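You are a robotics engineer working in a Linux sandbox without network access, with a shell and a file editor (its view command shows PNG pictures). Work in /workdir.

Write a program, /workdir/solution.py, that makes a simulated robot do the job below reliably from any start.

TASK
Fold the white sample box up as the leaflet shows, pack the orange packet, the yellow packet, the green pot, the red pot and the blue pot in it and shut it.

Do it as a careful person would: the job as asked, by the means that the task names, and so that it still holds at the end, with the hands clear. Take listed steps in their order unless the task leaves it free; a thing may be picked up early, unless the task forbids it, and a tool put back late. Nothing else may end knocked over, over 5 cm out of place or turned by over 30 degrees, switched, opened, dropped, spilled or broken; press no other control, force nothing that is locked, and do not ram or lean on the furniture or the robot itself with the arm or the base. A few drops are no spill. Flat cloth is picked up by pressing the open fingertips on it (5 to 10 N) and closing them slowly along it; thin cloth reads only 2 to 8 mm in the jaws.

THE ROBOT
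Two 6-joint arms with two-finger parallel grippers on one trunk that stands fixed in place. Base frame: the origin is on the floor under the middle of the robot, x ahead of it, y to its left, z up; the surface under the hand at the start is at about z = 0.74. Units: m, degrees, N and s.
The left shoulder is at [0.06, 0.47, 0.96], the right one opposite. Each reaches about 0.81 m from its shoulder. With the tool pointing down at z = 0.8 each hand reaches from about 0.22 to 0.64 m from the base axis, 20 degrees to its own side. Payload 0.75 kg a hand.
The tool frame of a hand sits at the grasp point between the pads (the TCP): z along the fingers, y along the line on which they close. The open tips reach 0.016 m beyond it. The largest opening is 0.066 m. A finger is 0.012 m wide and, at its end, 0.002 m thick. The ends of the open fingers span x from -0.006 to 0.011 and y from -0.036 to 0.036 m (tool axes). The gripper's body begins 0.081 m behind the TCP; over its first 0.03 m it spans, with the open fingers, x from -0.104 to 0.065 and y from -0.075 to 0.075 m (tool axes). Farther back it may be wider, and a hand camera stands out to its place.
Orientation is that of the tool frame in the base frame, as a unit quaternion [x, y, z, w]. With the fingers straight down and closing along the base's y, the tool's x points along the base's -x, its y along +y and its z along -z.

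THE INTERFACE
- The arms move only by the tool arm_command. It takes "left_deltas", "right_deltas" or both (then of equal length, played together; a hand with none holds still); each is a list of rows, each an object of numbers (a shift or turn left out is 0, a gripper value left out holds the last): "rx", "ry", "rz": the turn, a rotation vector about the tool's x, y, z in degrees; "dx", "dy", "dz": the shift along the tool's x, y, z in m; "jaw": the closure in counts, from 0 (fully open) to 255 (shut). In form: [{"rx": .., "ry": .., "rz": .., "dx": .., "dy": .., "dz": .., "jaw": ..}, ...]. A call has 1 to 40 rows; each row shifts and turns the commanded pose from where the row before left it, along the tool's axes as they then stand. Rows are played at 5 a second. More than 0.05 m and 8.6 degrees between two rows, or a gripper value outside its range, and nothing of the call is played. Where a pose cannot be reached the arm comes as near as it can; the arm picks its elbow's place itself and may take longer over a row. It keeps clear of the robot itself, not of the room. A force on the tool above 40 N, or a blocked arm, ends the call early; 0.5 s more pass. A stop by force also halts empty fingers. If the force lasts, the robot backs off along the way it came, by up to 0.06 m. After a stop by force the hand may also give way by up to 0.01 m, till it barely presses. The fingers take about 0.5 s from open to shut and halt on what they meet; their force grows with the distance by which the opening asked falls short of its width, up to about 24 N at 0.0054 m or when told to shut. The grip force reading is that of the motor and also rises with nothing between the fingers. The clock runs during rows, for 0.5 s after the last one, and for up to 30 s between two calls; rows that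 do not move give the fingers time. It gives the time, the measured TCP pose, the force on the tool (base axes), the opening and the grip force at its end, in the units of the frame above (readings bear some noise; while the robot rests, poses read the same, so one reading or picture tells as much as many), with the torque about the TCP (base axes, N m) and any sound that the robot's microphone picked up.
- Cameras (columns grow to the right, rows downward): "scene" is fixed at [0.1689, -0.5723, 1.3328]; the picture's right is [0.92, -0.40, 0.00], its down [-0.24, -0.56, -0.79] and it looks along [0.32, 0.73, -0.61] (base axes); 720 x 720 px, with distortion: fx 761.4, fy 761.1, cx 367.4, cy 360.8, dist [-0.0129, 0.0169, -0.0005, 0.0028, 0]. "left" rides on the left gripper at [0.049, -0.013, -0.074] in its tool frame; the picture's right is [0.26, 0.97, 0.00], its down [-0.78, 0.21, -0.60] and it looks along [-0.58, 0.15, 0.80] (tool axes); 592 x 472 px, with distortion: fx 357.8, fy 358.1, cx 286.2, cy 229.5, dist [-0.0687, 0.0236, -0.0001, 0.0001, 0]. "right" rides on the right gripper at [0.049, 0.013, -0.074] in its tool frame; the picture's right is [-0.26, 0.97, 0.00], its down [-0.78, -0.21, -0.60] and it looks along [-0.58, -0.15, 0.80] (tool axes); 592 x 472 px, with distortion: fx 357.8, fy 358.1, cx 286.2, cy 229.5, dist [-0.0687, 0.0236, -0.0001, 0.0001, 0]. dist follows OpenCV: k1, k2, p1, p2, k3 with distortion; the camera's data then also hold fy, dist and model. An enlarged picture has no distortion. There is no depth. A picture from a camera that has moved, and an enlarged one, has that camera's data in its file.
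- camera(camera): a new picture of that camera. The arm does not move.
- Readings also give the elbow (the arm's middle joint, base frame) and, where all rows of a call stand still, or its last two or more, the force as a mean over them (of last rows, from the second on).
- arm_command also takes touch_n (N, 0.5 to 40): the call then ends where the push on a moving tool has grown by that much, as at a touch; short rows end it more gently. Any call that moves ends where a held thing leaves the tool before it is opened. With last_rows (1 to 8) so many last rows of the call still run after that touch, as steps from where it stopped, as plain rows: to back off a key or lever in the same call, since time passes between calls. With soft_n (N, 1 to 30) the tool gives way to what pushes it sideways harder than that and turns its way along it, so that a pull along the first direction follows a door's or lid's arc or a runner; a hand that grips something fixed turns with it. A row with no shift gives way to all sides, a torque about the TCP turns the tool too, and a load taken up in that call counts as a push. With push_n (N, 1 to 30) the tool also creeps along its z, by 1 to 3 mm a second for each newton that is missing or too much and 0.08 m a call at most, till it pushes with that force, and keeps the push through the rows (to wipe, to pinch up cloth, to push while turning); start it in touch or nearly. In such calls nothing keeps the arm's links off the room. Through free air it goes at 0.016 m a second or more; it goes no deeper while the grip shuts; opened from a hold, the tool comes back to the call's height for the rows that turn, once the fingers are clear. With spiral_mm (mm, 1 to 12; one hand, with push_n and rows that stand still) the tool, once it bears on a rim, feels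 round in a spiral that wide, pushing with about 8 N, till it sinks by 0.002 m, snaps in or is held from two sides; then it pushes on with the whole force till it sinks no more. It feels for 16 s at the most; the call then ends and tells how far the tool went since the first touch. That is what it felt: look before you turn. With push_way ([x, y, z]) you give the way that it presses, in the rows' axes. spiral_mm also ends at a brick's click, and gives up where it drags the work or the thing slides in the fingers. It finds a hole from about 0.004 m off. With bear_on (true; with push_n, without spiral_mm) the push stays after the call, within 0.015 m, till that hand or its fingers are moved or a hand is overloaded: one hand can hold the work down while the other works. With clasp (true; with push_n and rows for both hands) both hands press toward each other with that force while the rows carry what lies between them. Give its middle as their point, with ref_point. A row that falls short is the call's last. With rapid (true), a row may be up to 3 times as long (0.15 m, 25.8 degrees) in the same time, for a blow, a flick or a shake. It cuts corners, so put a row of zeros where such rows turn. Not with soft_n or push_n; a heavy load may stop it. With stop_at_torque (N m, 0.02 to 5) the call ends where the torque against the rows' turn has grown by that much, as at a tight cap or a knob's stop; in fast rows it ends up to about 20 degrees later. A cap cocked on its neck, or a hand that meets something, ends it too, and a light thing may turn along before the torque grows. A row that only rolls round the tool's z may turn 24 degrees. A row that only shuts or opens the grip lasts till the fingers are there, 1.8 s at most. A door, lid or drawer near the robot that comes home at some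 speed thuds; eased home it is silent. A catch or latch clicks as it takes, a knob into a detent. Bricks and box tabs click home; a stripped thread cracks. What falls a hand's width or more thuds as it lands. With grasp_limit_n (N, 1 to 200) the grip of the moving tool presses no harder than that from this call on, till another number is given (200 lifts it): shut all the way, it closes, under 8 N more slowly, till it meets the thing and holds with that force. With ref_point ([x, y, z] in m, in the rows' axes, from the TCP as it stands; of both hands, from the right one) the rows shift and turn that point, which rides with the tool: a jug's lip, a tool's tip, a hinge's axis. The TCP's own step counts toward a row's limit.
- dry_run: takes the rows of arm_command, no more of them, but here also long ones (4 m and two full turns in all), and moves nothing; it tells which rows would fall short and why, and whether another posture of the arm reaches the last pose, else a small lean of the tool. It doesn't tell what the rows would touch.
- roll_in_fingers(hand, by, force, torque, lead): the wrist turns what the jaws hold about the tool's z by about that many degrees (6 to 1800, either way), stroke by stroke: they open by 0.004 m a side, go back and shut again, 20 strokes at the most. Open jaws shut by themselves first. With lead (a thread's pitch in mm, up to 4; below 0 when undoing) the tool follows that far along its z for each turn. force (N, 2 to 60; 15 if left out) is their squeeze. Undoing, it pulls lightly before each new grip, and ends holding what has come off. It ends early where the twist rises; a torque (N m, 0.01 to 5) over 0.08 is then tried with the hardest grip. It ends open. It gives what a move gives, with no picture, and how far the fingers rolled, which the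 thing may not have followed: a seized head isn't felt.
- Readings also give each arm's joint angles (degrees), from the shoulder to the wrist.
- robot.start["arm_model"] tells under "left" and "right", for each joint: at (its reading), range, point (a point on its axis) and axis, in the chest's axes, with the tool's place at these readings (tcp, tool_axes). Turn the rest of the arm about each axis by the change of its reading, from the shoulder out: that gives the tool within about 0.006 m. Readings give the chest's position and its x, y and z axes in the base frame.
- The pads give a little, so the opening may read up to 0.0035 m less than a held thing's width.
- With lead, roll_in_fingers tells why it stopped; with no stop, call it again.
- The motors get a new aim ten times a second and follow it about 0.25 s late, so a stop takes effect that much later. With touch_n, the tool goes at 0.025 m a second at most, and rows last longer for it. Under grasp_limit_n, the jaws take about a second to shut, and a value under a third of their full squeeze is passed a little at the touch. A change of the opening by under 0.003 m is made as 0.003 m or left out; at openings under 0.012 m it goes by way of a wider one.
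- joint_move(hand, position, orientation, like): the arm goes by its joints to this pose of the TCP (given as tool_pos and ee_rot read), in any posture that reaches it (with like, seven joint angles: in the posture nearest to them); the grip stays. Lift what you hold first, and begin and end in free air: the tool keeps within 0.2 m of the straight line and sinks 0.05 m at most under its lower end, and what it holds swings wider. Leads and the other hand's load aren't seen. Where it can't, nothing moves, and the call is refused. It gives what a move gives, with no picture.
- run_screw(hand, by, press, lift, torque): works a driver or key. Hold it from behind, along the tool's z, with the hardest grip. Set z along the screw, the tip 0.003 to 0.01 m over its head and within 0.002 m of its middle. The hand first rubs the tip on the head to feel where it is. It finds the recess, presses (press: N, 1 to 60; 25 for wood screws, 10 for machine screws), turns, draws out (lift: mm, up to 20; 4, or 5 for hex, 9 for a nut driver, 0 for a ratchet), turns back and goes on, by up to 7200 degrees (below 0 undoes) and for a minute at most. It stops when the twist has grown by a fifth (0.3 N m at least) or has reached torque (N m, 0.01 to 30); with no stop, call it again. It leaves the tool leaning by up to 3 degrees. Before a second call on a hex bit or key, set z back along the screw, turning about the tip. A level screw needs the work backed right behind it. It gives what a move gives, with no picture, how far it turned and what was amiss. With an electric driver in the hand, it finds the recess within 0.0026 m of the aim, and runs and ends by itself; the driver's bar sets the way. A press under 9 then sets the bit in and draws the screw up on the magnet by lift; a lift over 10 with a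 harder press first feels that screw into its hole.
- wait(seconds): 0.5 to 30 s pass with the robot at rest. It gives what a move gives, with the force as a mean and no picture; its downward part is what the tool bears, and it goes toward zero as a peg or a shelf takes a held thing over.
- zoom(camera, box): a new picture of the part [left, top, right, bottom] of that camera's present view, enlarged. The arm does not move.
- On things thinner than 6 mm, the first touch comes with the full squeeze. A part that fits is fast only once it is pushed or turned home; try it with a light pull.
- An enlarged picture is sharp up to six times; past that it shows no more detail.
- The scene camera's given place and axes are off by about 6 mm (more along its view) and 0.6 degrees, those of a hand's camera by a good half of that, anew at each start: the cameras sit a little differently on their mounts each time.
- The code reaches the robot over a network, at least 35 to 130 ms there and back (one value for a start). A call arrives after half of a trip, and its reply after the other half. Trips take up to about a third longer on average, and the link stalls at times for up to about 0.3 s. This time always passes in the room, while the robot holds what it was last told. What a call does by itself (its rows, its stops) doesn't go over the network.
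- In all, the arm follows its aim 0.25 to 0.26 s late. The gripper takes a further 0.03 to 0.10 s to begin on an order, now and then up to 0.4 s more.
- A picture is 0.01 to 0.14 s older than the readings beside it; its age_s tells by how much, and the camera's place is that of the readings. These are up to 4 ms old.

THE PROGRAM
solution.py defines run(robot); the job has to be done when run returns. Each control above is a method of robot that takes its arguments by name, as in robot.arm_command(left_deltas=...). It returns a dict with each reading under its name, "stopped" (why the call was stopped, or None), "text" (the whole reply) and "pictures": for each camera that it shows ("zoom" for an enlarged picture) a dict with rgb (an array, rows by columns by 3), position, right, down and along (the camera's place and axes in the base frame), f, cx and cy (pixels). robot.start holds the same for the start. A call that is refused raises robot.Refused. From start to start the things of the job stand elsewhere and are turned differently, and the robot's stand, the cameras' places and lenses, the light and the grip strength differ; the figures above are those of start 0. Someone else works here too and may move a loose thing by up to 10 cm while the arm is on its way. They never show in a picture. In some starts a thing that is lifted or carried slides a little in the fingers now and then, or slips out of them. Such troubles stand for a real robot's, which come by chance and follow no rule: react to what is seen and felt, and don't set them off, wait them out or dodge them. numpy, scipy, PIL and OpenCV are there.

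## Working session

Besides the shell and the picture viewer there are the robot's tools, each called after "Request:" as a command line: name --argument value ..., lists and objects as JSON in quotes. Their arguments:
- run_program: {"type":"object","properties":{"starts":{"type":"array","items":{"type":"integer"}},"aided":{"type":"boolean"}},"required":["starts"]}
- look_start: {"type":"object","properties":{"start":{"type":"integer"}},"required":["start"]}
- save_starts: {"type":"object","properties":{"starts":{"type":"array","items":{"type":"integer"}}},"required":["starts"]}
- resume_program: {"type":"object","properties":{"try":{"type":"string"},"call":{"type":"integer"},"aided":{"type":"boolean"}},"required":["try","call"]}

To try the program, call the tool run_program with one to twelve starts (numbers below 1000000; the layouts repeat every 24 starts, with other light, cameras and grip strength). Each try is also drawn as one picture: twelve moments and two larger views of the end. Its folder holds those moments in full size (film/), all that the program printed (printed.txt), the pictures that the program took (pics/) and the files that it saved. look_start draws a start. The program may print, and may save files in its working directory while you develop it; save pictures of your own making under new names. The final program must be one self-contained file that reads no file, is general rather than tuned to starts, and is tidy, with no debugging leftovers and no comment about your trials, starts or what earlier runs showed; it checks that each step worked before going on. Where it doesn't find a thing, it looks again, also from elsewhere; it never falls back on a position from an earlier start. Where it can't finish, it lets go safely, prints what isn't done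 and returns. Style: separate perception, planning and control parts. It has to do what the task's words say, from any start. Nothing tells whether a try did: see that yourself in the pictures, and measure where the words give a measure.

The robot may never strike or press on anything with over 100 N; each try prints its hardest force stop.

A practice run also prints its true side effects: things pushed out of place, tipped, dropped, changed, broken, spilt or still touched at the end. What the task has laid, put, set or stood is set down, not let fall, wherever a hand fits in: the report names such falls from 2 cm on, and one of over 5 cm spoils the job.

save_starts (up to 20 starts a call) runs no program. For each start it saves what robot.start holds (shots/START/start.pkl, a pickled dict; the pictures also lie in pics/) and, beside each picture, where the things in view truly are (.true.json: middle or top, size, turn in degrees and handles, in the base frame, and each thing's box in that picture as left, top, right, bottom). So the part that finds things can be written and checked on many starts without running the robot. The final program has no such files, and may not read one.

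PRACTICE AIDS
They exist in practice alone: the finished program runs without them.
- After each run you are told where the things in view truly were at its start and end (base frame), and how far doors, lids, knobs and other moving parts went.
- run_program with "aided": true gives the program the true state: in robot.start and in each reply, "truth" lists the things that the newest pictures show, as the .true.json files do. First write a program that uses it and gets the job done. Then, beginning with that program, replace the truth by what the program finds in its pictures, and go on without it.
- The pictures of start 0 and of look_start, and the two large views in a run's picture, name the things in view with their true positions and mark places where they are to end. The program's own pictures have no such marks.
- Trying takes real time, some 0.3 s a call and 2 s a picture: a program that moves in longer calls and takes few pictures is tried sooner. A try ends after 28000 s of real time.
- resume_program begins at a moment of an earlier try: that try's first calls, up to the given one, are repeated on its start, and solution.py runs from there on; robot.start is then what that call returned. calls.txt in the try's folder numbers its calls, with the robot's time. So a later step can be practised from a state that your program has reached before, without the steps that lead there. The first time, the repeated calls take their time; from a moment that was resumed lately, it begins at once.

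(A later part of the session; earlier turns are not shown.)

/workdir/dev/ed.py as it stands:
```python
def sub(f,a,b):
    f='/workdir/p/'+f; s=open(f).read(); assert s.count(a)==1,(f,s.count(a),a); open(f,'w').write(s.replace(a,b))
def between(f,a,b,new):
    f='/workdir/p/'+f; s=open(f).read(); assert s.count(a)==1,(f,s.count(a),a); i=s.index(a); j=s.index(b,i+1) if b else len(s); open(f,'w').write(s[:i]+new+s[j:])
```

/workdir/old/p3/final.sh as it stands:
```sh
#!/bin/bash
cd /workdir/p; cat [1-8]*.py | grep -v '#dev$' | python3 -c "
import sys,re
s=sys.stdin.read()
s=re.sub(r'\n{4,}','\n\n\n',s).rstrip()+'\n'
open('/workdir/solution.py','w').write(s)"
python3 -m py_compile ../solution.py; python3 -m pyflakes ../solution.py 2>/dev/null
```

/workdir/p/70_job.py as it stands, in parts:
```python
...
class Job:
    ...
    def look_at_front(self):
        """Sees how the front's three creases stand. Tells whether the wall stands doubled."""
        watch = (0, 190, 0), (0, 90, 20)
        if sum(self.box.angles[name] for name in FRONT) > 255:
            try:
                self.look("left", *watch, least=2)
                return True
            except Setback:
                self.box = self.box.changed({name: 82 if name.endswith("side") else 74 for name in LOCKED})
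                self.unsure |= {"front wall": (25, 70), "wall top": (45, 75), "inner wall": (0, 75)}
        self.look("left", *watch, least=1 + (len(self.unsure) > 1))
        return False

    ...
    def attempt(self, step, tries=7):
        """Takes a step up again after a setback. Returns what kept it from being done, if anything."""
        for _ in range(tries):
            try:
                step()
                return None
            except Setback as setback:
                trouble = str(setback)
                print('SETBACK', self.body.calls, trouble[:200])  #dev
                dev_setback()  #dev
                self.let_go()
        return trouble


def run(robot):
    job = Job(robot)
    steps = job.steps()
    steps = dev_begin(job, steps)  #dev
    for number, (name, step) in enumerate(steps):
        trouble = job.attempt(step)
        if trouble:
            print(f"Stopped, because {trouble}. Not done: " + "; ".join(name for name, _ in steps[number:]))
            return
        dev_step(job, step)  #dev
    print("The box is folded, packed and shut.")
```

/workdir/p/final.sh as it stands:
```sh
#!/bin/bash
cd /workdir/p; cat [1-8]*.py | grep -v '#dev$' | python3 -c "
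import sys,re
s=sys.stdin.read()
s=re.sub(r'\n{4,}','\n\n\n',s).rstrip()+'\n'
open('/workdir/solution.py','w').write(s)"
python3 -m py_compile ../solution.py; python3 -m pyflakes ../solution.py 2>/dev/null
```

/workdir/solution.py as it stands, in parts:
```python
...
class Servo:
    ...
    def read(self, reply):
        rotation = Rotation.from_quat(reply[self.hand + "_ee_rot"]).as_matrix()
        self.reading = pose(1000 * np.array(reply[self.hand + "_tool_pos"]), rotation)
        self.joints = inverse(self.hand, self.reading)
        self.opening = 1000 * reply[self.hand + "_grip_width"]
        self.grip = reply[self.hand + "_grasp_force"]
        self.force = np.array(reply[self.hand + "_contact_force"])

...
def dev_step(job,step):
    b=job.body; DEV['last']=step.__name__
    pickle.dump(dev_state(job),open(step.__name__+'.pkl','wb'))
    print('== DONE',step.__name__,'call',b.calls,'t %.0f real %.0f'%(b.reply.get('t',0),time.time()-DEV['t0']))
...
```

```bash
cd /workdir/p; python3 - <<'E'
exec(open('/workdir/dev/ed.py').read())
sub('70_job.py','''            except Setback as setback:
                trouble = str(setback)
                print('SETBACK', self.body.calls, trouble[:200])  #dev
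''','''            except (Setback, ValueError, self.body.robot.Refused) as setback:
                trouble = str(setback)
                print(f"Setback: {trouble}.")
                print('SETBACK', self.body.calls, trouble[:200])  #dev
''')
sub('70_job.py','''                except Setback:
                    continue
''','''                except Setback:
                    continue
''')
sub('70_job.py','''        dev_step(job, step)  #dev
''','''        print(f"Done: {name}.")
        dev_step(job, step)  #dev
''')
E
./final.sh; cd /workdir; wc solution.py; python3 - <<'E'
import ast,re,collections,builtins
s=open('/workdir/solution.py').read(); t=ast.parse(s)
words=collections.Counter(re.findall(r'[A-Za-z_]\w*',s))
for n in ast.walk(t):
    if isinstance(n,(ast.FunctionDef,ast.ClassDef)) and words[n.name]<2 and not n.name.startswith('__'): print('unused def',n.name)
    if isinstance(n,ast.Attribute) and isinstance(n.ctx,ast.Store) and words[n.attr]<2: print('unused attr',n.attr)
    if isinstance(n,ast.FunctionDef):
        loads={m.id for m in ast.walk(n) if isinstance(m,ast.Name) and isinstance(m.ctx,ast.Load)}
        for m in ast.walk(n):
            if isinstance(m,ast.Name) and isinstance(m.ctx,ast.Store) and m.id not in loads and m.id!='_': print('unused local',n.name,m.id)
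        for a in n.args.args:
            if a.arg not in loads and a.arg!='self': print('unused arg',n.name,a.arg)
stores={m.id for m in ast.walk(t) if isinstance(m,ast.Name) and isinstance(m.ctx,ast.Store)}|{n.name for n in ast.walk(t) if isinstance(n,(ast.FunctionDef,ast.ClassDef))}|{a.arg for a in ast.walk(t) if isinstance(a,ast.arg)}|{(a.asname or a.name) for a in ast.walk(t) if isinstance(a,ast.alias)}|{h.name for h in ast.walk(t) if isinstance(h,ast.ExceptHandler)}
print('undefined',{m.id for m in ast.walk(t) if isinstance(m,ast.Name) and m.id not in stores and not hasattr(builtins,m.id)})
for n in t.body:
    if isinstance(n,ast.Assign):
        for m in ast.walk(n):
            if isinstance(m,ast.Name) and isinstance(m.ctx,ast.Store) and words[m.id]<2: print('unused global',m.id)
print([ (k,words[k]) for k in ('truth','dev','open','pickle','say','tell','debug','shot','print')], max(map(len,s.split('\n'))))
E
grep -n "\.shot\|\.tip(\|\.angles\b" solution.py | grep -c .; grep -n "self.shot\|view.shot\|\.tip(" solution.py; sed -n 1,30p 30_see.py 2>/dev/null; sed -n 1,22p p/30_see.py
```

```text
 1963 11922 97908 solution.py
unused def run
undefined set()
[('truth', 0), ('dev', 0), ('open', 2), ('pickle', 0), ('say', 0), ('tell', 1), ('debug', 0), ('shot', 18), ('print', 4)] 147
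29
325:        self.shot, self.pose = shot, where
1297:        self.inner = self.tip(-1)[0]
1312:        self.inner, width = self.tip(-1)[0], arm.opening
1315:        self.inner = self.tip(-1)[0]
# =====================================================================================
# Perception
# =====================================================================================

def camera_pose(shot):
    """The pose that a picture gives for its camera: x right, y down, z along the view."""
    u, _, vt = np.linalg.svd(np.column_stack([shot["right"], shot["down"], shot["along"]]))
    return pose(1000 * np.array(shot["position"]), u @ vt)


def sample(image, pixels):
    flat = np.clip(pixels, -10, 2000).reshape(-1, 2).astype(np.float32)
    rows = np.pad(flat, ((0, -len(flat) % 1000 or 1000), (0, 0))).reshape(-1, 1000, 2)
    return cv2.remap(image, rows, None, cv2.INTER_LINEAR).ravel()[:len(flat)].reshape(pixels.shape[:-1])


def disc(radius):
    return cv2.getStructuringElement(cv2.MORPH_ELLIPSE, (2 * int(radius) + 1,) * 2)


class View:
    """A picture with its camera's pose, balanced so that lit card is white."""
```

```bash
cd /workdir/p; python3 - <<'E'
exec(open('/workdir/dev/ed.py').read())
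sub('30_see.py','''        self.shot, self.pose = shot, where
''','''        self.pose = where
        self.shot = shot  #dev
''')
E
./final.sh; cp ../solution.py ../dev/final_v1.py; grep -n "#" ../solution.py | grep -v "# ---\|# ===" | cut -c1-170
```

```text
11:# Geometry: lengths in mm, angles in degrees, poses as 4 x 4 matrices in the base frame
150:# Box axes: u across (to the far side), v toward the front wall, origin under the floor's middle.
273:VIVID = {"orange packet": 0.55, "yellow packet": 0.5, "green pot": 0.3, "red pot": 0.4, "blue pot": 0.3}  # more so than the table
302:# Perception
641:# Planning
647:WORK_X = 380.0  # here both arms reach every crease
648:NEAREST_X = 258.0  # any nearer, a hand would meet the robot's stand
726:FULL_ROLL = 46  # rolled any farther, the gripper's body would come down on the card
858:PACKING_X = 350.0  # here the hands reach every slot without leaning far
859:PACKED_AREA = np.array([[-88.0, -63.0], [88.0, 60.0]])  # clear of the wings and the flap that come down beside it
994:# Control
997:JOINT_FRICTION = np.array([0.08, 0.62, 0.42, 0.12, 0.15, 0.10])  # lag of each joint, degrees
999:JOINT_STIFFNESS = np.array([62, 250, 180, 45, 70, 15]) * 1000.0  # N mm / rad
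1001:STAND_X = 250.0  # the robot takes no order that brings the middle of a gripper's body nearer than this
1002:GENTLY = 55.0  # mm/s; at this speed a stop on force comes in good time
1026:        self.errors = np.zeros(15)  # joint offsets, camera mount twist, base shift
1221:        if any(jaw for r in rows.values() for _, jaw in r):  # the arm follows a row later than the fingers do
1477:    else:  # a lid that has its fold is left free, so that its wings ride over the ears
1503:        if firmly:  # a push takes the flap's edge off the front wall; a retreat lets it slide past the fingers
1560:# The job
1569:        self.unsure = {}  # creases that were worked on since the last look, each with the span it may lie in
1571:        self.stowed = set()  # items that were set down in the box, and were seen to lie well there
1667:        most = 146 if name.endswith("side") else 160  # any farther, a side would bend its ears back
1812:        for name, want in (("near wing", 92), ("far wing", 92), ("flap", 70)):  # a springy flap keeps the lid shut
```

Request:
run_program --starts '[96,97,98,99,100,101,102,103,104,105,106,117]' --aided false

```text
start 96: the program ran to its end; ended at 1881 s after 899 calls; force stops 0; side effects: none; picture: runs/097_start96/film.png
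truly, at the start (base frame, m): white sample box middle [0.345, 0.124, 0.741], turned 168.0 degrees; orange packet middle [0.554, -0.001, 0.75], turned -91.0 degrees; white sample box inside top [0.345, 0.122, 0.743], turned 168.0 degrees; yellow packet middle [0.535, -0.083, 0.75], turned -55.0 degrees; green pot middle [0.55, 0.24, 0.75], turned -82.0 degrees; red pot middle [0.55, 0.158, 0.75], turned -102.0 degrees; blue pot middle [0.542, 0.08, 0.75], turned -84.0 degrees; white sample box wall top middle [0.374, 0.254, 0.741], turned to -0.0 degrees (shut 90.0, open 0.0); white sample box inner wall middle [0.38, 0.28, 0.741], turned to -0.0 degrees (shut 90.0, open 0.0); white sample box lid middle [0.301, -0.077, 0.741], turned to 0.0 degrees (shut 90.0, open 0.0); white sample box front wall middle [0.368, 0.227, 0.741], turned to -0.0 degrees (shut 90.0, open 0.0); white sample box left lid wing middle [0.413, -0.105, 0.741], turned to 0.0 degrees (shut 90.0, open 0.0); white sample box lid flap middle [0.28, -0.171, 0.741], turned to 0.0 degrees (shut 90.0, open 0.0); white sample box back wall middle [0.323, 0.021, 0.741], turned to -0.0 degrees (shut 90.0, open 0.0); white sample box right front ear middle [0.246, 0.256, 0.741], turned to -0.0 degrees (shut 90.0, open 0.0); white sample box left back ear middle [0.445, -0.006, 0.741], turned to 0.0 degrees (shut 90.0, open 0.0)
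truly, at the end (base frame, m): white sample box inside top [0.351, 0.086, 0.743], turned -179.0 degrees; upright grey clip middle [0.375, -0.396, 0.753], turned -90.0 degrees; upright grey clip middle [0.375, -0.36, 0.753], turned -90.0 degrees; upright grey clip middle [0.375, -0.432, 0.753], turned -90.0 degrees; upright grey clip middle [0.375, -0.468, 0.753], turned -90.0 degrees; white sample box wall top middle [0.349, 0.166, 0.789], turned to 93.7 degrees (shut 90.0, open 0.0); small red t-shirt middle [0.426, 0.555, 0.742], its own corners (two of the hem, then the upper outer ends) [[0.195, 0.388, 0.742], [0.195, 0.721, 0.742], [0.541, 0.807, 0.743], [0.541, 0.303, 0.743]], the middle of its top edge [0.629, 0.555, 0.742], 100% lying open; white sample box front wall middle [0.349, 0.169, 0.766], turned to 89.4 degrees (shut 90.0, open 0.0); long sample strip middle [0.575, -0.36, 0.768], turned -90.0 degrees; white sample box inner wall middle [0.349, 0.162, 0.765], turned to 85.4 degrees (shut 90.0, open 0.0); short sample strip middle [0.562, -0.396, 0.762], turned -90.0 degrees; white sample box lid flap middle [0.349, 0.158, 0.769], turned to 86.6 degrees (shut 90.0, open 0.0); medium sample strip middle [0.567, -0.432, 0.765], turned -90.0 degrees; long sample strip middle [0.575, -0.468, 0.768], turned -90.0 degrees; white sample box lid middle [0.351, 0.08, 0.789], turned to 93.0 degrees (shut 90.0, open 0.0); white sample box right lid wing middle [0.255, 0.081, 0.77], turned to 93.9 degrees (shut 90.0, open 0.0)
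truly, parts that move: white sample box wall top turns from 90 (shut) to 0 (open) degrees: -0 at the start, -0 to 102.2 on the way, 93.7 at the end; white sample box inner wall turns from 90 (shut) to 0 (open) degrees: -0 at the start, -1.2 to 109.2 on the way, 85.4 at the end; white sample box lid turns from 90 (shut) to 0 (open) degrees: 0 at the start, -0.3 to 94.5 on the way, 93 at the end; white sample box front wall turns from 90 (shut) to 0 (open) degrees: -0 at the start, -0.1 to 90.8 on the way, 89.4 at the end; white sample box left lid wing turns from 90 (shut) to 0 (open) degrees: 0 at the start, 0 to 158.9 on the way, 93.4 at the end; white sample box lid flap turns from 90 (shut) to 0 (open) degrees: 0 at the start, 0 to 118.3 on the way, 86.6 at the end; white sample box back wall turns from 90 (shut) to 0 (open) degrees: -0 at the start, -0.9 to 90.6 on the way, 87.4 at the end; white sample box right front ear turns from 90 (shut) to 0 (open) degrees: -0 at the start, -7.8 to 122.6 on the way, 89.6 at the end
Done: find the blank.
Done: fold up the far side.
Done: make room.
Done: fold up the near side.
Done: fold in the back ears.
Done: fold in the front ears.
Done: fold and lock the front wall.
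Done: fold up the wings and the flap.
Done: draw the box near.
Done: pack the packets and the pots.
Done: shut the lid.
The box is folded, packed and shut.

start 97: the program ran to its end; ended at 1706 s after 794 calls; force stops 0; side effects: none; picture: runs/097_start97/film.png
truly, at the start (base frame, m): white sample box middle [0.351, 0.004, 0.741], turned -170.0 degrees; orange packet middle [0.559, -0.049, 0.75], turned 97.0 degrees; white sample box inside top [0.351, 0.002, 0.743], turned -170.0 degrees; yellow packet middle [0.572, -0.19, 0.75], turned -63.0 degrees; green pot middle [0.451, 0.287, 0.75], turned -157.0 degrees; red pot middle [0.535, 0.217, 0.75], turned -123.0 degrees; blue pot middle [0.546, 0.091, 0.75], turned -89.0 degrees; white sample box right back ear middle [0.246, -0.122, 0.741], turned to 0.0 degrees (shut 90.0, open 0.0); white sample box right front ear middle [0.209, 0.088, 0.741], turned to -0.0 degrees (shut 90.0, open 0.0); white sample box wall top middle [0.328, 0.135, 0.741], turned to 0.0 degrees (shut 90.0, open 0.0); white sample box front wall middle [0.332, 0.108, 0.741], turned to -0.0 degrees (shut 90.0, open 0.0); white sample box inner wall middle [0.323, 0.161, 0.741], turned to 0.0 degrees (shut 90.0, open 0.0); white sample box right side middle [0.227, -0.018, 0.741], turned to 0.0 degrees (shut 90.0, open 0.0); white sample box back wall middle [0.369, -0.101, 0.741], turned to 0.0 degrees (shut 90.0, open 0.0); white sample box right lid wing middle [0.274, -0.223, 0.741], turned to 0.0 degrees (shut 90.0, open 0.0); white sample box lid middle [0.387, -0.2, 0.741], turned to 0.0 degrees (shut 90.0, open 0.0)
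truly, at the end (base frame, m): white sample box inside top [0.348, 0.014, 0.743], turned -179.0 degrees; upright grey clip middle [0.375, -0.36, 0.753], turned -90.0 degrees; upright grey clip middle [0.375, -0.396, 0.753], turned -90.0 degrees; upright grey clip middle [0.375, -0.432, 0.753], turned -90.0 degrees; upright grey clip middle [0.375, -0.468, 0.753], turned -90.0 degrees; small red t-shirt middle [0.426, 0.555, 0.742], its own corners (two of the hem, then the upper outer ends) [[0.195, 0.388, 0.742], [0.195, 0.721, 0.742], [0.541, 0.807, 0.743], [0.541, 0.303, 0.743]], the middle of its top edge [0.629, 0.555, 0.742], 100% lying open; long sample strip middle [0.575, -0.36, 0.768], turned -90.0 degrees; short sample strip middle [0.562, -0.396, 0.762], turned -90.0 degrees; medium sample strip middle [0.567, -0.432, 0.765], turned -90.0 degrees; long sample strip middle [0.575, -0.468, 0.768], turned -90.0 degrees; white sample box wall top middle [0.347, 0.094, 0.789], turned to 93.2 degrees (shut 90.0, open 0.0); white sample box front wall middle [0.347, 0.098, 0.766], turned to 89.4 degrees (shut 90.0, open 0.0); white sample box inner wall middle [0.347, 0.091, 0.766], turned to 86.0 degrees (shut 90.0, open 0.0); white sample box back wall middle [0.349, -0.067, 0.766], turned to 87.5 degrees (shut 90.0, open 0.0); white sample box lid flap middle [0.347, 0.086, 0.767], turned to 86.2 degrees (shut 90.0, open 0.0); leaflet middle [0.694, -0.48, 0.873], turned -90.0 degrees
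truly, parts that move: white sample box right back ear turns from 90 (shut) to 0 (open) degrees: 0 at the start, -7.2 to 153 on the way, 89.7 at the end; white sample box right front ear turns from 90 (shut) to 0 (open) degrees: -0 at the start, -7.2 to 122.9 on the way, 89.6 at the end; white sample box wall top turns from 90 (shut) to 0 (open) degrees: 0 at the start, 0 to 102.3 on the way, 93.2 at the end; white sample box front wall turns from 90 (shut) to 0 (open) degrees: -0 at the start, -0.1 to 90.5 on the way, 89.4 at the end; white sample box inner wall turns from 90 (shut) to 0 (open) degrees: 0 at the start, -1.3 to 109.5 on the way, 86 at the end; white sample box right side turns from 90 (shut) to 0 (open) degrees: 0 at the start, 0 to 138 on the way, 89.6 at the end; white sample box back wall turns from 90 (shut) to 0 (open) degrees: 0 at the start, -1.1 to 90.7 on the way, 87.5 at the end; white sample box right lid wing turns from 90 (shut) to 0 (open) degrees: 0 at the start, 0 to 156.1 on the way, 91.9 at the end
Done: find the blank.
Done: fold up the far side.
Done: make room.
Done: fold up the near side.
Done: fold in the back ears.
Done: fold in the front ears.
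Done: fold and lock the front wall.
Done: fold up the wings and the flap.
Done: draw the box near.
Done: pack the packets and the pots.
Done: shut the lid.
The box is folded, packed and shut.

start 98: the program ran to its end; ended at 1808 s after 900 calls; force stops 0; side effects: none; picture: runs/097_start98/film.png
truly, at the start (base frame, m): white sample box middle [0.305, -0.082, 0.741], turned 160.0 degrees; orange packet middle [0.512, -0.099, 0.75], turned -108.0 degrees; white sample box inside top [0.304, -0.083, 0.743], turned 160.0 degrees; yellow packet middle [0.551, -0.215, 0.75], turned -93.0 degrees; green pot middle [0.468, 0.169, 0.75], turned -109.0 degrees; red pot middle [0.519, 0.085, 0.75], turned -78.0 degrees; blue pot middle [0.529, 0.011, 0.75], turned -77.0 degrees; white sample box left back ear middle [0.387, -0.223, 0.741], turned to 0.0 degrees (shut 90.0, open 0.0); white sample box left side middle [0.423, -0.124, 0.741], turned to 0.0 degrees (shut 90.0, open 0.0); white sample box inner wall middle [0.359, 0.069, 0.741], turned to 0.0 degrees (shut 90.0, open 0.0); white sample box wall top middle [0.35, 0.043, 0.741], turned to -0.0 degrees (shut 90.0, open 0.0); white sample box front wall middle [0.34, 0.018, 0.741], turned to -0.0 degrees (shut 90.0, open 0.0); white sample box back wall middle [0.269, -0.181, 0.741], turned to -0.0 degrees (shut 90.0, open 0.0); white sample box right front ear middle [0.223, 0.062, 0.741], turned to -0.0 degrees (shut 90.0, open 0.0); white sample box left lid wing middle [0.342, -0.318, 0.741], turned to 0.0 degrees (shut 90.0, open 0.0); white sample box left front ear middle [0.459, -0.023, 0.741], turned to -0.0 degrees (shut 90.0, open 0.0)
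truly, at the end (base frame, m): white sample box inside top [0.348, 0.029, 0.743], turned 180.0 degrees; upright grey clip middle [0.375, -0.46, 0.753], turned -90.0 degrees; small red t-shirt middle [0.426, 0.455, 0.742], its own corners (two of the hem, then the upper outer ends) [[0.194, 0.289, 0.742], [0.194, 0.622, 0.742], [0.541, 0.708, 0.743], [0.541, 0.203, 0.742]], the middle of its top edge [0.629, 0.455, 0.742], 100% lying open; upright grey clip middle [0.375, -0.496, 0.753], turned -90.0 degrees; upright grey clip middle [0.375, -0.532, 0.753], turned -90.0 degrees; upright grey clip middle [0.375, -0.568, 0.753], turned -90.0 degrees; long sample strip middle [0.575, -0.46, 0.768], turned -90.0 degrees; short sample strip middle [0.562, -0.496, 0.762], turned -90.0 degrees; white sample box wall top middle [0.348, 0.109, 0.789], turned to 94.9 degrees (shut 90.0, open 0.0); medium sample strip middle [0.567, -0.532, 0.765], turned -90.0 degrees; white sample box front wall middle [0.348, 0.112, 0.766], turned to 89.4 degrees (shut 90.0, open 0.0); white sample box inner wall middle [0.348, 0.105, 0.765], turned to 84.2 degrees (shut 90.0, open 0.0); white sample box lid flap middle [0.348, 0.101, 0.763], turned to 84.7 degrees (shut 90.0, open 0.0); long sample strip middle [0.575, -0.568, 0.768], turned -90.0 degrees; white sample box back wall middle [0.348, -0.052, 0.766], turned to 87.5 degrees (shut 90.0, open 0.0); white sample box lid middle [0.348, 0.023, 0.786], turned to 94.9 degrees (shut 90.0, open 0.0)
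truly, parts that move: white sample box left back ear turns from 90 (shut) to 0 (open) degrees: 0 at the start, -24.2 to 147.2 on the way, 89.4 at the end; white sample box left side turns from 90 (shut) to 0 (open) degrees: 0 at the start, 0 to 145.6 on the way, 89.8 at the end; white sample box inner wall turns from 90 (shut) to 0 (open) degrees: 0 at the start, -1.2 to 110 on the way, 84.2 at the end; white sample box wall top turns from 90 (shut) to 0 (open) degrees: -0 at the start, -0 to 101.6 on the way, 94.9 at the end; white sample box front wall turns from 90 (shut) to 0 (open) degrees: -0 at the start, -0.1 to 90.7 on the way, 89.4 at the end; white sample box back wall turns from 90 (shut) to 0 (open) degrees: -0 at the start, -1.5 to 90.7 on the way, 87.5 at the end; white sample box right front ear turns from 90 (shut) to 0 (open) degrees: -0 at the start, -11.6 to 123.2 on the way, 89.6 at the end; white sample box left lid wing turns from 90 (shut) to 0 (open) degrees: 0 at the start, 0 to 157.3 on the way, 91.5 at the end
Done: find the blank.
Done: fold up the far side.
Done: make room.
Done: fold up the near side.
Done: fold in the back ears.
Done: fold in the front ears.
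Done: fold and lock the front wall.
Done: fold up the wings and the flap.
Done: draw the box near.
Done: pack the packets and the pots.
Done: shut the lid.
The box is folded, packed and shut.

start 99: the program ran to its end; ended at 1883 s after 887 calls; force stops 0; side effects: none; picture: runs/097_start99/film.png
truly, at the start (base frame, m): white sample box middle [0.381, 0.176, 0.741], turned 167.0 degrees; orange packet middle [0.547, 0.045, 0.75], turned -111.0 degrees; white sample box inside top [0.38, 0.175, 0.743], turned 167.0 degrees; yellow packet middle [0.585, -0.096, 0.75], turned 26.0 degrees; green pot middle [0.602, 0.308, 0.75], turned -104.0 degrees; red pot middle [0.6, 0.208, 0.75], turned -102.0 degrees; blue pot middle [0.6, 0.133, 0.75], turned -92.0 degrees; white sample box lid middle [0.333, -0.024, 0.741], turned to 0.0 degrees (shut 90.0, open 0.0); white sample box lid flap middle [0.311, -0.118, 0.741], turned to 0.0 degrees (shut 90.0, open 0.0); white sample box left lid wing middle [0.445, -0.054, 0.741], turned to 0.0 degrees (shut 90.0, open 0.0); white sample box back wall middle [0.356, 0.074, 0.741], turned to -0.0 degrees (shut 90.0, open 0.0); white sample box right lid wing middle [0.22, -0.001, 0.741], turned to 0.0 degrees (shut 90.0, open 0.0); white sample box left back ear middle [0.479, 0.045, 0.741], turned to 0.0 degrees (shut 90.0, open 0.0); white sample box front wall middle [0.405, 0.279, 0.741], turned to -0.0 degrees (shut 90.0, open 0.0); white sample box right side middle [0.258, 0.205, 0.741], turned to 0.0 degrees (shut 90.0, open 0.0); white sample box wall top middle [0.411, 0.306, 0.741], turned to -0.0 degrees (shut 90.0, open 0.0)
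truly, at the end (base frame, m): white sample box middle [0.348, 0.088, 0.741], turned 180.0 degrees; white sample box inside top [0.348, 0.086, 0.743], turned 180.0 degrees; upright grey clip middle [0.425, -0.382, 0.753], turned -90.0 degrees; upright grey clip middle [0.425, -0.346, 0.753], turned -90.0 degrees; upright grey clip middle [0.425, -0.418, 0.753], turned -90.0 degrees; upright grey clip middle [0.425, -0.31, 0.753], turned -90.0 degrees; white sample box wall top middle [0.349, 0.166, 0.789], turned to 90.7 degrees (shut 90.0, open 0.0); white sample box front wall middle [0.349, 0.169, 0.766], turned to 89.4 degrees (shut 90.0, open 0.0); white sample box inner wall middle [0.349, 0.162, 0.766], turned to 88.5 degrees (shut 90.0, open 0.0); white sample box lid flap middle [0.349, 0.158, 0.768], turned to 86.4 degrees (shut 90.0, open 0.0); small red t-shirt middle [0.476, 0.605, 0.742], its own corners (two of the hem, then the upper outer ends) [[0.245, 0.438, 0.742], [0.245, 0.771, 0.742], [0.591, 0.857, 0.743], [0.591, 0.353, 0.743]], the middle of its top edge [0.679, 0.605, 0.742], 100% lying open; medium sample strip middle [0.617, -0.382, 0.765], turned -90.0 degrees; long sample strip middle [0.625, -0.418, 0.768], turned -90.0 degrees; short sample strip middle [0.612, -0.346, 0.762], turned -90.0 degrees; long sample strip middle [0.625, -0.31, 0.768], turned -90.0 degrees; white sample box lid middle [0.348, 0.08, 0.789], turned to 93.2 degrees (shut 90.0, open 0.0)
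truly, parts that move: white sample box lid turns from 90 (shut) to 0 (open) degrees: 0 at the start, -0.3 to 94.3 on the way, 93.2 at the end; white sample box lid flap turns from 90 (shut) to 0 (open) degrees: 0 at the start, 0 to 124.4 on the way, 86.4 at the end; white sample box left lid wing turns from 90 (shut) to 0 (open) degrees: 0 at the start, 0 to 155 on the way, 90.5 at the end; white sample box back wall turns from 90 (shut) to 0 (open) degrees: -0 at the start, -1.1 to 90.6 on the way, 87.4 at the end; white sample box right lid wing turns from 90 (shut) to 0 (open) degrees: 0 at the start, 0 to 158.8 on the way, 93 at the end; white sample box left back ear turns from 90 (shut) to 0 (open) degrees: 0 at the start, -25.2 to 147.5 on the way, 89.4 at the end; white sample box front wall turns from 90 (shut) to 0 (open) degrees: -0 at the start, -1.1 to 90.6 on the way, 89.4 at the end; white sample box right side turns from 90 (shut) to 0 (open) degrees: 0 at the start, 0 to 145.2 on the way, 89.6 at the end
Done: find the blank.
Done: fold up the far side.
Done: make room.
Done: fold up the near side.
Done: fold in the back ears.
Done: fold in the front ears.
Done: fold and lock the front wall.
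Done: fold up the wings and the flap.
Done: draw the box near.
Done: pack the packets and the pots.
Done: shut the lid.
The box is folded, packed and shut.

start 100: the program ran to its end; ended at 1878 s after 887 calls; force stops 0; side effects: none; picture: runs/097_start100/film.png
truly, at the start (base frame, m): white sample box middle [0.407, 0.135, 0.741], turned 162.0 degrees; orange packet middle [0.571, -0.043, 0.75], turned -13.0 degrees; white sample box inside top [0.407, 0.133, 0.743], turned 162.0 degrees; yellow packet middle [0.535, -0.114, 0.75], turned 151.0 degrees; green pot middle [0.6, 0.24, 0.75], turned -82.0 degrees; red pot middle [0.6, 0.158, 0.75], turned -102.0 degrees; blue pot middle [0.596, 0.036, 0.75], turned -91.0 degrees; white sample box lid middle [0.344, -0.062, 0.741], turned to 0.0 degrees (shut 90.0, open 0.0); white sample box back wall middle [0.375, 0.034, 0.741], turned to -0.0 degrees (shut 90.0, open 0.0); white sample box lid flap middle [0.315, -0.153, 0.741], turned to 0.0 degrees (shut 90.0, open 0.0); white sample box right lid wing middle [0.233, -0.029, 0.741], turned to 0.0 degrees (shut 90.0, open 0.0); white sample box left lid wing middle [0.453, -0.1, 0.741], turned to 0.0 degrees (shut 90.0, open 0.0); white sample box wall top middle [0.448, 0.261, 0.741], turned to -0.0 degrees (shut 90.0, open 0.0); white sample box inner wall middle [0.456, 0.287, 0.741], turned to -0.0 degrees (shut 90.0, open 0.0); white sample box front wall middle [0.44, 0.235, 0.741], turned to -0.0 degrees (shut 90.0, open 0.0); white sample box right front ear middle [0.321, 0.275, 0.741], turned to -0.0 degrees (shut 90.0, open 0.0)
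truly, at the end (base frame, m): white sample box inside top [0.348, 0.094, 0.743], turned -179.0 degrees; upright grey clip middle [0.425, -0.396, 0.753], turned -90.0 degrees; upright grey clip middle [0.425, -0.36, 0.753], turned -90.0 degrees; upright grey clip middle [0.425, -0.432, 0.753], turned -90.0 degrees; upright grey clip middle [0.425, -0.468, 0.753], turned -90.0 degrees; white sample box wall top middle [0.347, 0.174, 0.789], turned to 92.4 degrees (shut 90.0, open 0.0); white sample box front wall middle [0.347, 0.178, 0.766], turned to 89.4 degrees (shut 90.0, open 0.0); white sample box lid flap middle [0.347, 0.166, 0.77], turned to 87.0 degrees (shut 90.0, open 0.0); white sample box inner wall middle [0.347, 0.171, 0.766], turned to 86.7 degrees (shut 90.0, open 0.0); small red t-shirt middle [0.476, 0.555, 0.742], its own corners (two of the hem, then the upper outer ends) [[0.245, 0.388, 0.742], [0.245, 0.721, 0.742], [0.591, 0.807, 0.743], [0.591, 0.303, 0.743]], the middle of its top edge [0.679, 0.555, 0.742], 100% lying open; long sample strip middle [0.625, -0.36, 0.768], turned -90.0 degrees; short sample strip middle [0.612, -0.396, 0.762], turned -90.0 degrees; medium sample strip middle [0.617, -0.432, 0.765], turned -90.0 degrees; white sample box lid middle [0.348, 0.089, 0.79], turned to 92.6 degrees (shut 90.0, open 0.0); long sample strip middle [0.625, -0.468, 0.768], turned -90.0 degrees; white sample box left lid wing middle [0.445, 0.093, 0.771], turned to 89.9 degrees (shut 90.0, open 0.0)
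truly, parts that move: white sample box lid turns from 90 (shut) to 0 (open) degrees: 0 at the start, -0.2 to 93.7 on the way, 92.6 at the end; white sample box back wall turns from 90 (shut) to 0 (open) degrees: -0 at the start, -1.1 to 90.7 on the way, 87.3 at the end; white sample box lid flap turns from 90 (shut) to 0 (open) degrees: 0 at the start, 0 to 119.6 on the way, 87 at the end; white sample box right lid wing turns from 90 (shut) to 0 (open) degrees: 0 at the start, 0 to 153.6 on the way, 91.2 at the end; white sample box left lid wing turns from 90 (shut) to 0 (open) degrees: 0 at the start, 0 to 153.6 on the way, 89.9 at the end; white sample box wall top turns from 90 (shut) to 0 (open) degrees: -0 at the start, -0 to 101.6 on the way, 92.4 at the end; white sample box inner wall turns from 90 (shut) to 0 (open) degrees: -0 at the start, -1.1 to 108.4 on the way, 86.7 at the end; white sample box front wall turns from 90 (shut) to 0 (open) degrees: -0 at the start, -0.1 to 90.8 on the way, 89.4 at the end
Done: find the blank.
Done: fold up the far side.
Done: make room.
Done: fold up the near side.
Done: fold in the back ears.
Done: fold in the front ears.
Done: fold and lock the front wall.
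Done: fold up the wings and the flap.
Done: draw the box near.
Done: pack the packets and the pots.
Done: shut the lid.
The box is folded, packed and shut.

start 101: the program ran to its end; ended at 2078 s after 1017 calls; force stops 1, the hardest at 40 N; side effects: none; picture: runs/097_start101/film.png
truly, at the start (base frame, m): white sample box middle [0.321, 0.01, 0.741], turned 155.0 degrees; orange packet middle [0.525, -0.128, 0.75], turned 58.0 degrees; white sample box inside top [0.32, 0.008, 0.743], turned 155.0 degrees; yellow packet middle [0.464, -0.211, 0.75], turned 68.0 degrees; green pot middle [0.551, 0.138, 0.75], turned -82.0 degrees; red pot middle [0.55, 0.058, 0.75], turned -102.0 degrees; blue pot middle [0.536, -0.02, 0.75], turned -85.0 degrees; white sample box left back ear middle [0.39, -0.139, 0.741], turned to 0.0 degrees (shut 90.0, open 0.0); white sample box left lid wing middle [0.337, -0.229, 0.741], turned to 0.0 degrees (shut 90.0, open 0.0); white sample box left side middle [0.435, -0.043, 0.741], turned to 0.0 degrees (shut 90.0, open 0.0); white sample box back wall middle [0.276, -0.086, 0.741], turned to -0.0 degrees (shut 90.0, open 0.0); white sample box lid middle [0.234, -0.177, 0.741], turned to -0.0 degrees (shut 90.0, open 0.0); white sample box front wall middle [0.366, 0.106, 0.741], turned to -0.0 degrees (shut 90.0, open 0.0); white sample box wall top middle [0.378, 0.13, 0.741], turned to -0.0 degrees (shut 90.0, open 0.0); white sample box inner wall middle [0.389, 0.155, 0.741], turned to -0.0 degrees (shut 90.0, open 0.0); white sample box left front ear middle [0.48, 0.054, 0.741], turned to -0.0 degrees (shut 90.0, open 0.0)
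truly, at the end (base frame, m): white sample box middle [0.351, 0.013, 0.741], turned 178.0 degrees; white sample box inside top [0.351, 0.011, 0.743], turned 178.0 degrees; upright grey clip middle [0.375, -0.46, 0.753], turned -90.0 degrees; small red t-shirt middle [0.426, 0.455, 0.742], its own corners (two of the hem, then the upper outer ends) [[0.195, 0.288, 0.742], [0.195, 0.621, 0.742], [0.541, 0.707, 0.743], [0.541, 0.203, 0.743]], the middle of its top edge [0.629, 0.455, 0.742], 100% lying open; upright grey clip middle [0.375, -0.496, 0.753], turned -90.0 degrees; upright grey clip middle [0.375, -0.532, 0.753], turned -90.0 degrees; upright grey clip middle [0.375, -0.568, 0.753], turned -90.0 degrees; long sample strip middle [0.575, -0.46, 0.768], turned -90.0 degrees; short sample strip middle [0.562, -0.496, 0.762], turned -90.0 degrees; medium sample strip middle [0.567, -0.532, 0.765], turned -90.0 degrees; white sample box wall top middle [0.353, 0.091, 0.79], turned to 83.7 degrees (shut 90.0, open 0.0); long sample strip middle [0.575, -0.568, 0.768], turned -90.0 degrees; white sample box front wall middle [0.353, 0.095, 0.766], turned to 89.4 degrees (shut 90.0, open 0.0); white sample box inner wall middle [0.353, 0.088, 0.767], turned to 95.4 degrees (shut 90.0, open 0.0); white sample box lid flap middle [0.353, 0.083, 0.767], turned to 86.0 degrees (shut 90.0, open 0.0); white sample box back wall middle [0.348, -0.07, 0.766], turned to 87.5 degrees (shut 90.0, open 0.0)
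truly, parts that move: white sample box left back ear turns from 90 (shut) to 0 (open) degrees: 0 at the start, -18.2 to 146.9 on the way, 89.5 at the end; white sample box left lid wing turns from 90 (shut) to 0 (open) degrees: 0 at the start, 0 to 156 on the way, 92.2 at the end; white sample box left side turns from 90 (shut) to 0 (open) degrees: 0 at the start, 0 to 143.3 on the way, 91.2 at the end; white sample box back wall turns from 90 (shut) to 0 (open) degrees: -0 at the start, -1 to 90.7 on the way, 87.5 at the end; white sample box lid turns from 90 (shut) to 0 (open) degrees: -0 at the start, -0.1 to 94.5 on the way, 93.7 at the end; white sample box front wall turns from 90 (shut) to 0 (open) degrees: -0 at the start, -0.1 to 90.5 on the way, 89.4 at the end; white sample box wall top turns from 90 (shut) to 0 (open) degrees: -0 at the start, -0 to 102.6 on the way, 83.7 at the end; white sample box inner wall turns from 90 (shut) to 0 (open) degrees: -0 at the start, -1 to 109 on the way, 95.4 at the end
Done: find the blank.
Done: fold up the far side.
Done: make room.
Done: fold up the near side.
Done: fold in the back ears.
Done: fold in the front ears.
Setback: stopped in row 3 (right hand): the force on the tool passed its limit at 40 N (the readings are from after the stop); the commanded pose is now the measured one.
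Done: fold and lock the front wall.
Done: fold up the wings and the flap.
Done: draw the box near.
Done: pack the packets and the pots.
Done: shut the lid.
The box is folded, packed and shut.

start 102: the program ran to its end; ended at 1645 s after 755 calls; force stops 0; side effects: none; picture: runs/097_start102/film.png
truly, at the start (base frame, m): white sample box middle [0.389, 0.011, 0.741], turned -177.0 degrees; orange packet middle [0.598, -0.048, 0.75], turned -99.0 degrees; white sample box inside top [0.389, 0.01, 0.743], turned -177.0 degrees; yellow packet middle [0.607, -0.197, 0.75], turned -97.0 degrees; green pot middle [0.554, 0.194, 0.75], turned -89.0 degrees; red pot middle [0.6, 0.108, 0.75], turned -102.0 degrees; blue pot middle [0.596, 0.031, 0.75], turned -80.0 degrees; white sample box inner wall middle [0.38, 0.171, 0.741], turned to 0.0 degrees (shut 90.0, open 0.0); white sample box wall top middle [0.382, 0.144, 0.741], turned to -0.0 degrees (shut 90.0, open 0.0); white sample box front wall middle [0.383, 0.117, 0.741], turned to -0.0 degrees (shut 90.0, open 0.0); white sample box left front ear middle [0.509, 0.125, 0.741], turned to -0.0 degrees (shut 90.0, open 0.0); white sample box right front ear middle [0.258, 0.111, 0.741], turned to -0.0 degrees (shut 90.0, open 0.0); white sample box left side middle [0.515, 0.018, 0.741], turned to 0.0 degrees (shut 90.0, open 0.0); white sample box right side middle [0.264, 0.004, 0.741], turned to 0.0 degrees (shut 90.0, open 0.0); ink pad middle [0.31, -0.998, 0.828], turned 180.0 degrees; upright grey clip middle [0.425, -0.518, 0.753], turned -90.0 degrees
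truly, at the end (base frame, m): white sample box inside top [0.341, 0.012, 0.743], turned 179.0 degrees; upright grey clip middle [0.425, -0.41, 0.753], turned -90.0 degrees; upright grey clip middle [0.425, -0.446, 0.753], turned -90.0 degrees; upright grey clip middle [0.425, -0.482, 0.753], turned -90.0 degrees; upright grey clip middle [0.425, -0.518, 0.753], turned -90.0 degrees; small red t-shirt middle [0.476, 0.505, 0.742], its own corners (two of the hem, then the upper outer ends) [[0.245, 0.338, 0.742], [0.245, 0.671, 0.742], [0.591, 0.757, 0.743], [0.591, 0.253, 0.743]], the middle of its top edge [0.679, 0.505, 0.742], 100% lying open; white sample box wall top middle [0.342, 0.092, 0.789], turned to 90.6 degrees (shut 90.0, open 0.0); long sample strip middle [0.625, -0.41, 0.768], turned -90.0 degrees; short sample strip middle [0.612, -0.446, 0.762], turned -90.0 degrees; white sample box front wall middle [0.342, 0.095, 0.766], turned to 89.4 degrees (shut 90.0, open 0.0); medium sample strip middle [0.617, -0.482, 0.765], turned -90.0 degrees; white sample box inner wall middle [0.342, 0.088, 0.766], turned to 88.5 degrees (shut 90.0, open 0.0); white sample box lid flap middle [0.342, 0.084, 0.766], turned to 85.8 degrees (shut 90.0, open 0.0); white sample box back wall middle [0.34, -0.069, 0.766], turned to 87.4 degrees (shut 90.0, open 0.0); long sample strip middle [0.625, -0.518, 0.768], turned -90.0 degrees
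truly, parts that move: white sample box inner wall turns from 90 (shut) to 0 (open) degrees: 0 at the start, -1.1 to 107.3 on the way, 88.5 at the end; white sample box wall top turns from 90 (shut) to 0 (open) degrees: -0 at the start, -0 to 101.7 on the way, 90.6 at the end; white sample box front wall turns from 90 (shut) to 0 (open) degrees: -0 at the start, -0.1 to 90.5 on the way, 89.4 at the end; white sample box left front ear turns from 90 (shut) to 0 (open) degrees: -0 at the start, -8.8 to 124.3 on the way, 89.6 at the end; white sample box right front ear turns from 90 (shut) to 0 (open) degrees: -0 at the start, -8.9 to 124.4 on the way, 89.6 at the end; white sample box left side turns from 90 (shut) to 0 (open) degrees: 0 at the start, 0 to 138.7 on the way, 89.6 at the end; white sample box right side turns from 90 (shut) to 0 (open) degrees: 0 at the start, 0 to 138.8 on the way, 89.6 at the end; white sample box lid flap turns from 90 (shut) to 0 (open) degrees: 0 at the start, 0 to 119.2 on the way, 85.8 at the end
Done: find the blank.
Done: fold up the far side.
Done: make room.
Done: fold up the near side.
Done: fold in the back ears.
Done: fold in the front ears.
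Done: fold and lock the front wall.
Done: fold up the wings and the flap.
Done: draw the box near.
Done: pack the packets and the pots.
Done: shut the lid.
The box is folded, packed and shut.

start 103: the program ran to its end; ended at 1894 s after 916 calls; force stops 0; side effects: none; picture: runs/097_start103/film.png
truly, at the start (base frame, m): white sample box middle [0.349, 0.161, 0.741], turned 178.0 degrees; orange packet middle [0.563, -0.105, 0.75], turned -18.0 degrees; white sample box inside top [0.349, 0.16, 0.743], turned 178.0 degrees; yellow packet middle [0.575, -0.016, 0.75], turned 60.0 degrees; green pot middle [0.504, 0.389, 0.75], turned -77.0 degrees; red pot middle [0.583, 0.248, 0.75], turned -136.0 degrees; blue pot middle [0.597, 0.118, 0.75], turned 72.0 degrees; white sample box left front ear middle [0.478, 0.265, 0.741], turned to -0.0 degrees (shut 90.0, open 0.0); white sample box inner wall middle [0.354, 0.321, 0.741], turned to 0.0 degrees (shut 90.0, open 0.0); white sample box wall top middle [0.353, 0.294, 0.741], turned to -0.0 degrees (shut 90.0, open 0.0); white sample box front wall middle [0.352, 0.267, 0.741], turned to -0.0 degrees (shut 90.0, open 0.0); white sample box right lid wing middle [0.228, -0.045, 0.741], turned to 0.0 degrees (shut 90.0, open 0.0); white sample box lid middle [0.343, -0.045, 0.741], turned to 0.0 degrees (shut 90.0, open 0.0); white sample box lid flap middle [0.341, -0.141, 0.741], turned to 0.0 degrees (shut 90.0, open 0.0); white sample box right back ear middle [0.221, 0.06, 0.741], turned to 0.0 degrees (shut 90.0, open 0.0); white sample box back wall middle [0.346, 0.056, 0.741], turned to -0.0 degrees (shut 90.0, open 0.0)
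truly, at the end (base frame, m): white sample box middle [0.352, 0.103, 0.742], turned 179.0 degrees; white sample box inside top [0.352, 0.101, 0.743], turned 179.0 degrees; upright grey clip middle [0.425, -0.368, 0.753], turned -90.0 degrees; upright grey clip middle [0.425, -0.332, 0.753], turned -90.0 degrees; upright grey clip middle [0.425, -0.296, 0.753], turned -90.0 degrees; upright grey clip middle [0.425, -0.26, 0.753], turned -90.0 degrees; white sample box wall top middle [0.354, 0.181, 0.789], turned to 94.9 degrees (shut 90.0, open 0.0); white sample box front wall middle [0.354, 0.185, 0.766], turned to 89.4 degrees (shut 90.0, open 0.0); white sample box right front ear middle [0.281, 0.183, 0.766], turned to 89.6 degrees (shut 90.0, open 0.0); white sample box inner wall middle [0.354, 0.178, 0.765], turned to 84.2 degrees (shut 90.0, open 0.0); white sample box lid flap middle [0.354, 0.173, 0.763], turned to 84.7 degrees (shut 90.0, open 0.0); white sample box lid middle [0.352, 0.096, 0.786], turned to 94.9 degrees (shut 90.0, open 0.0); long sample strip middle [0.625, -0.368, 0.768], turned -90.0 degrees; medium sample strip middle [0.617, -0.332, 0.765], turned -90.0 degrees; white sample box right side middle [0.25, 0.105, 0.766], turned to 89.8 degrees (shut 90.0, open 0.0); short sample strip middle [0.612, -0.296, 0.762], turned -90.0 degrees
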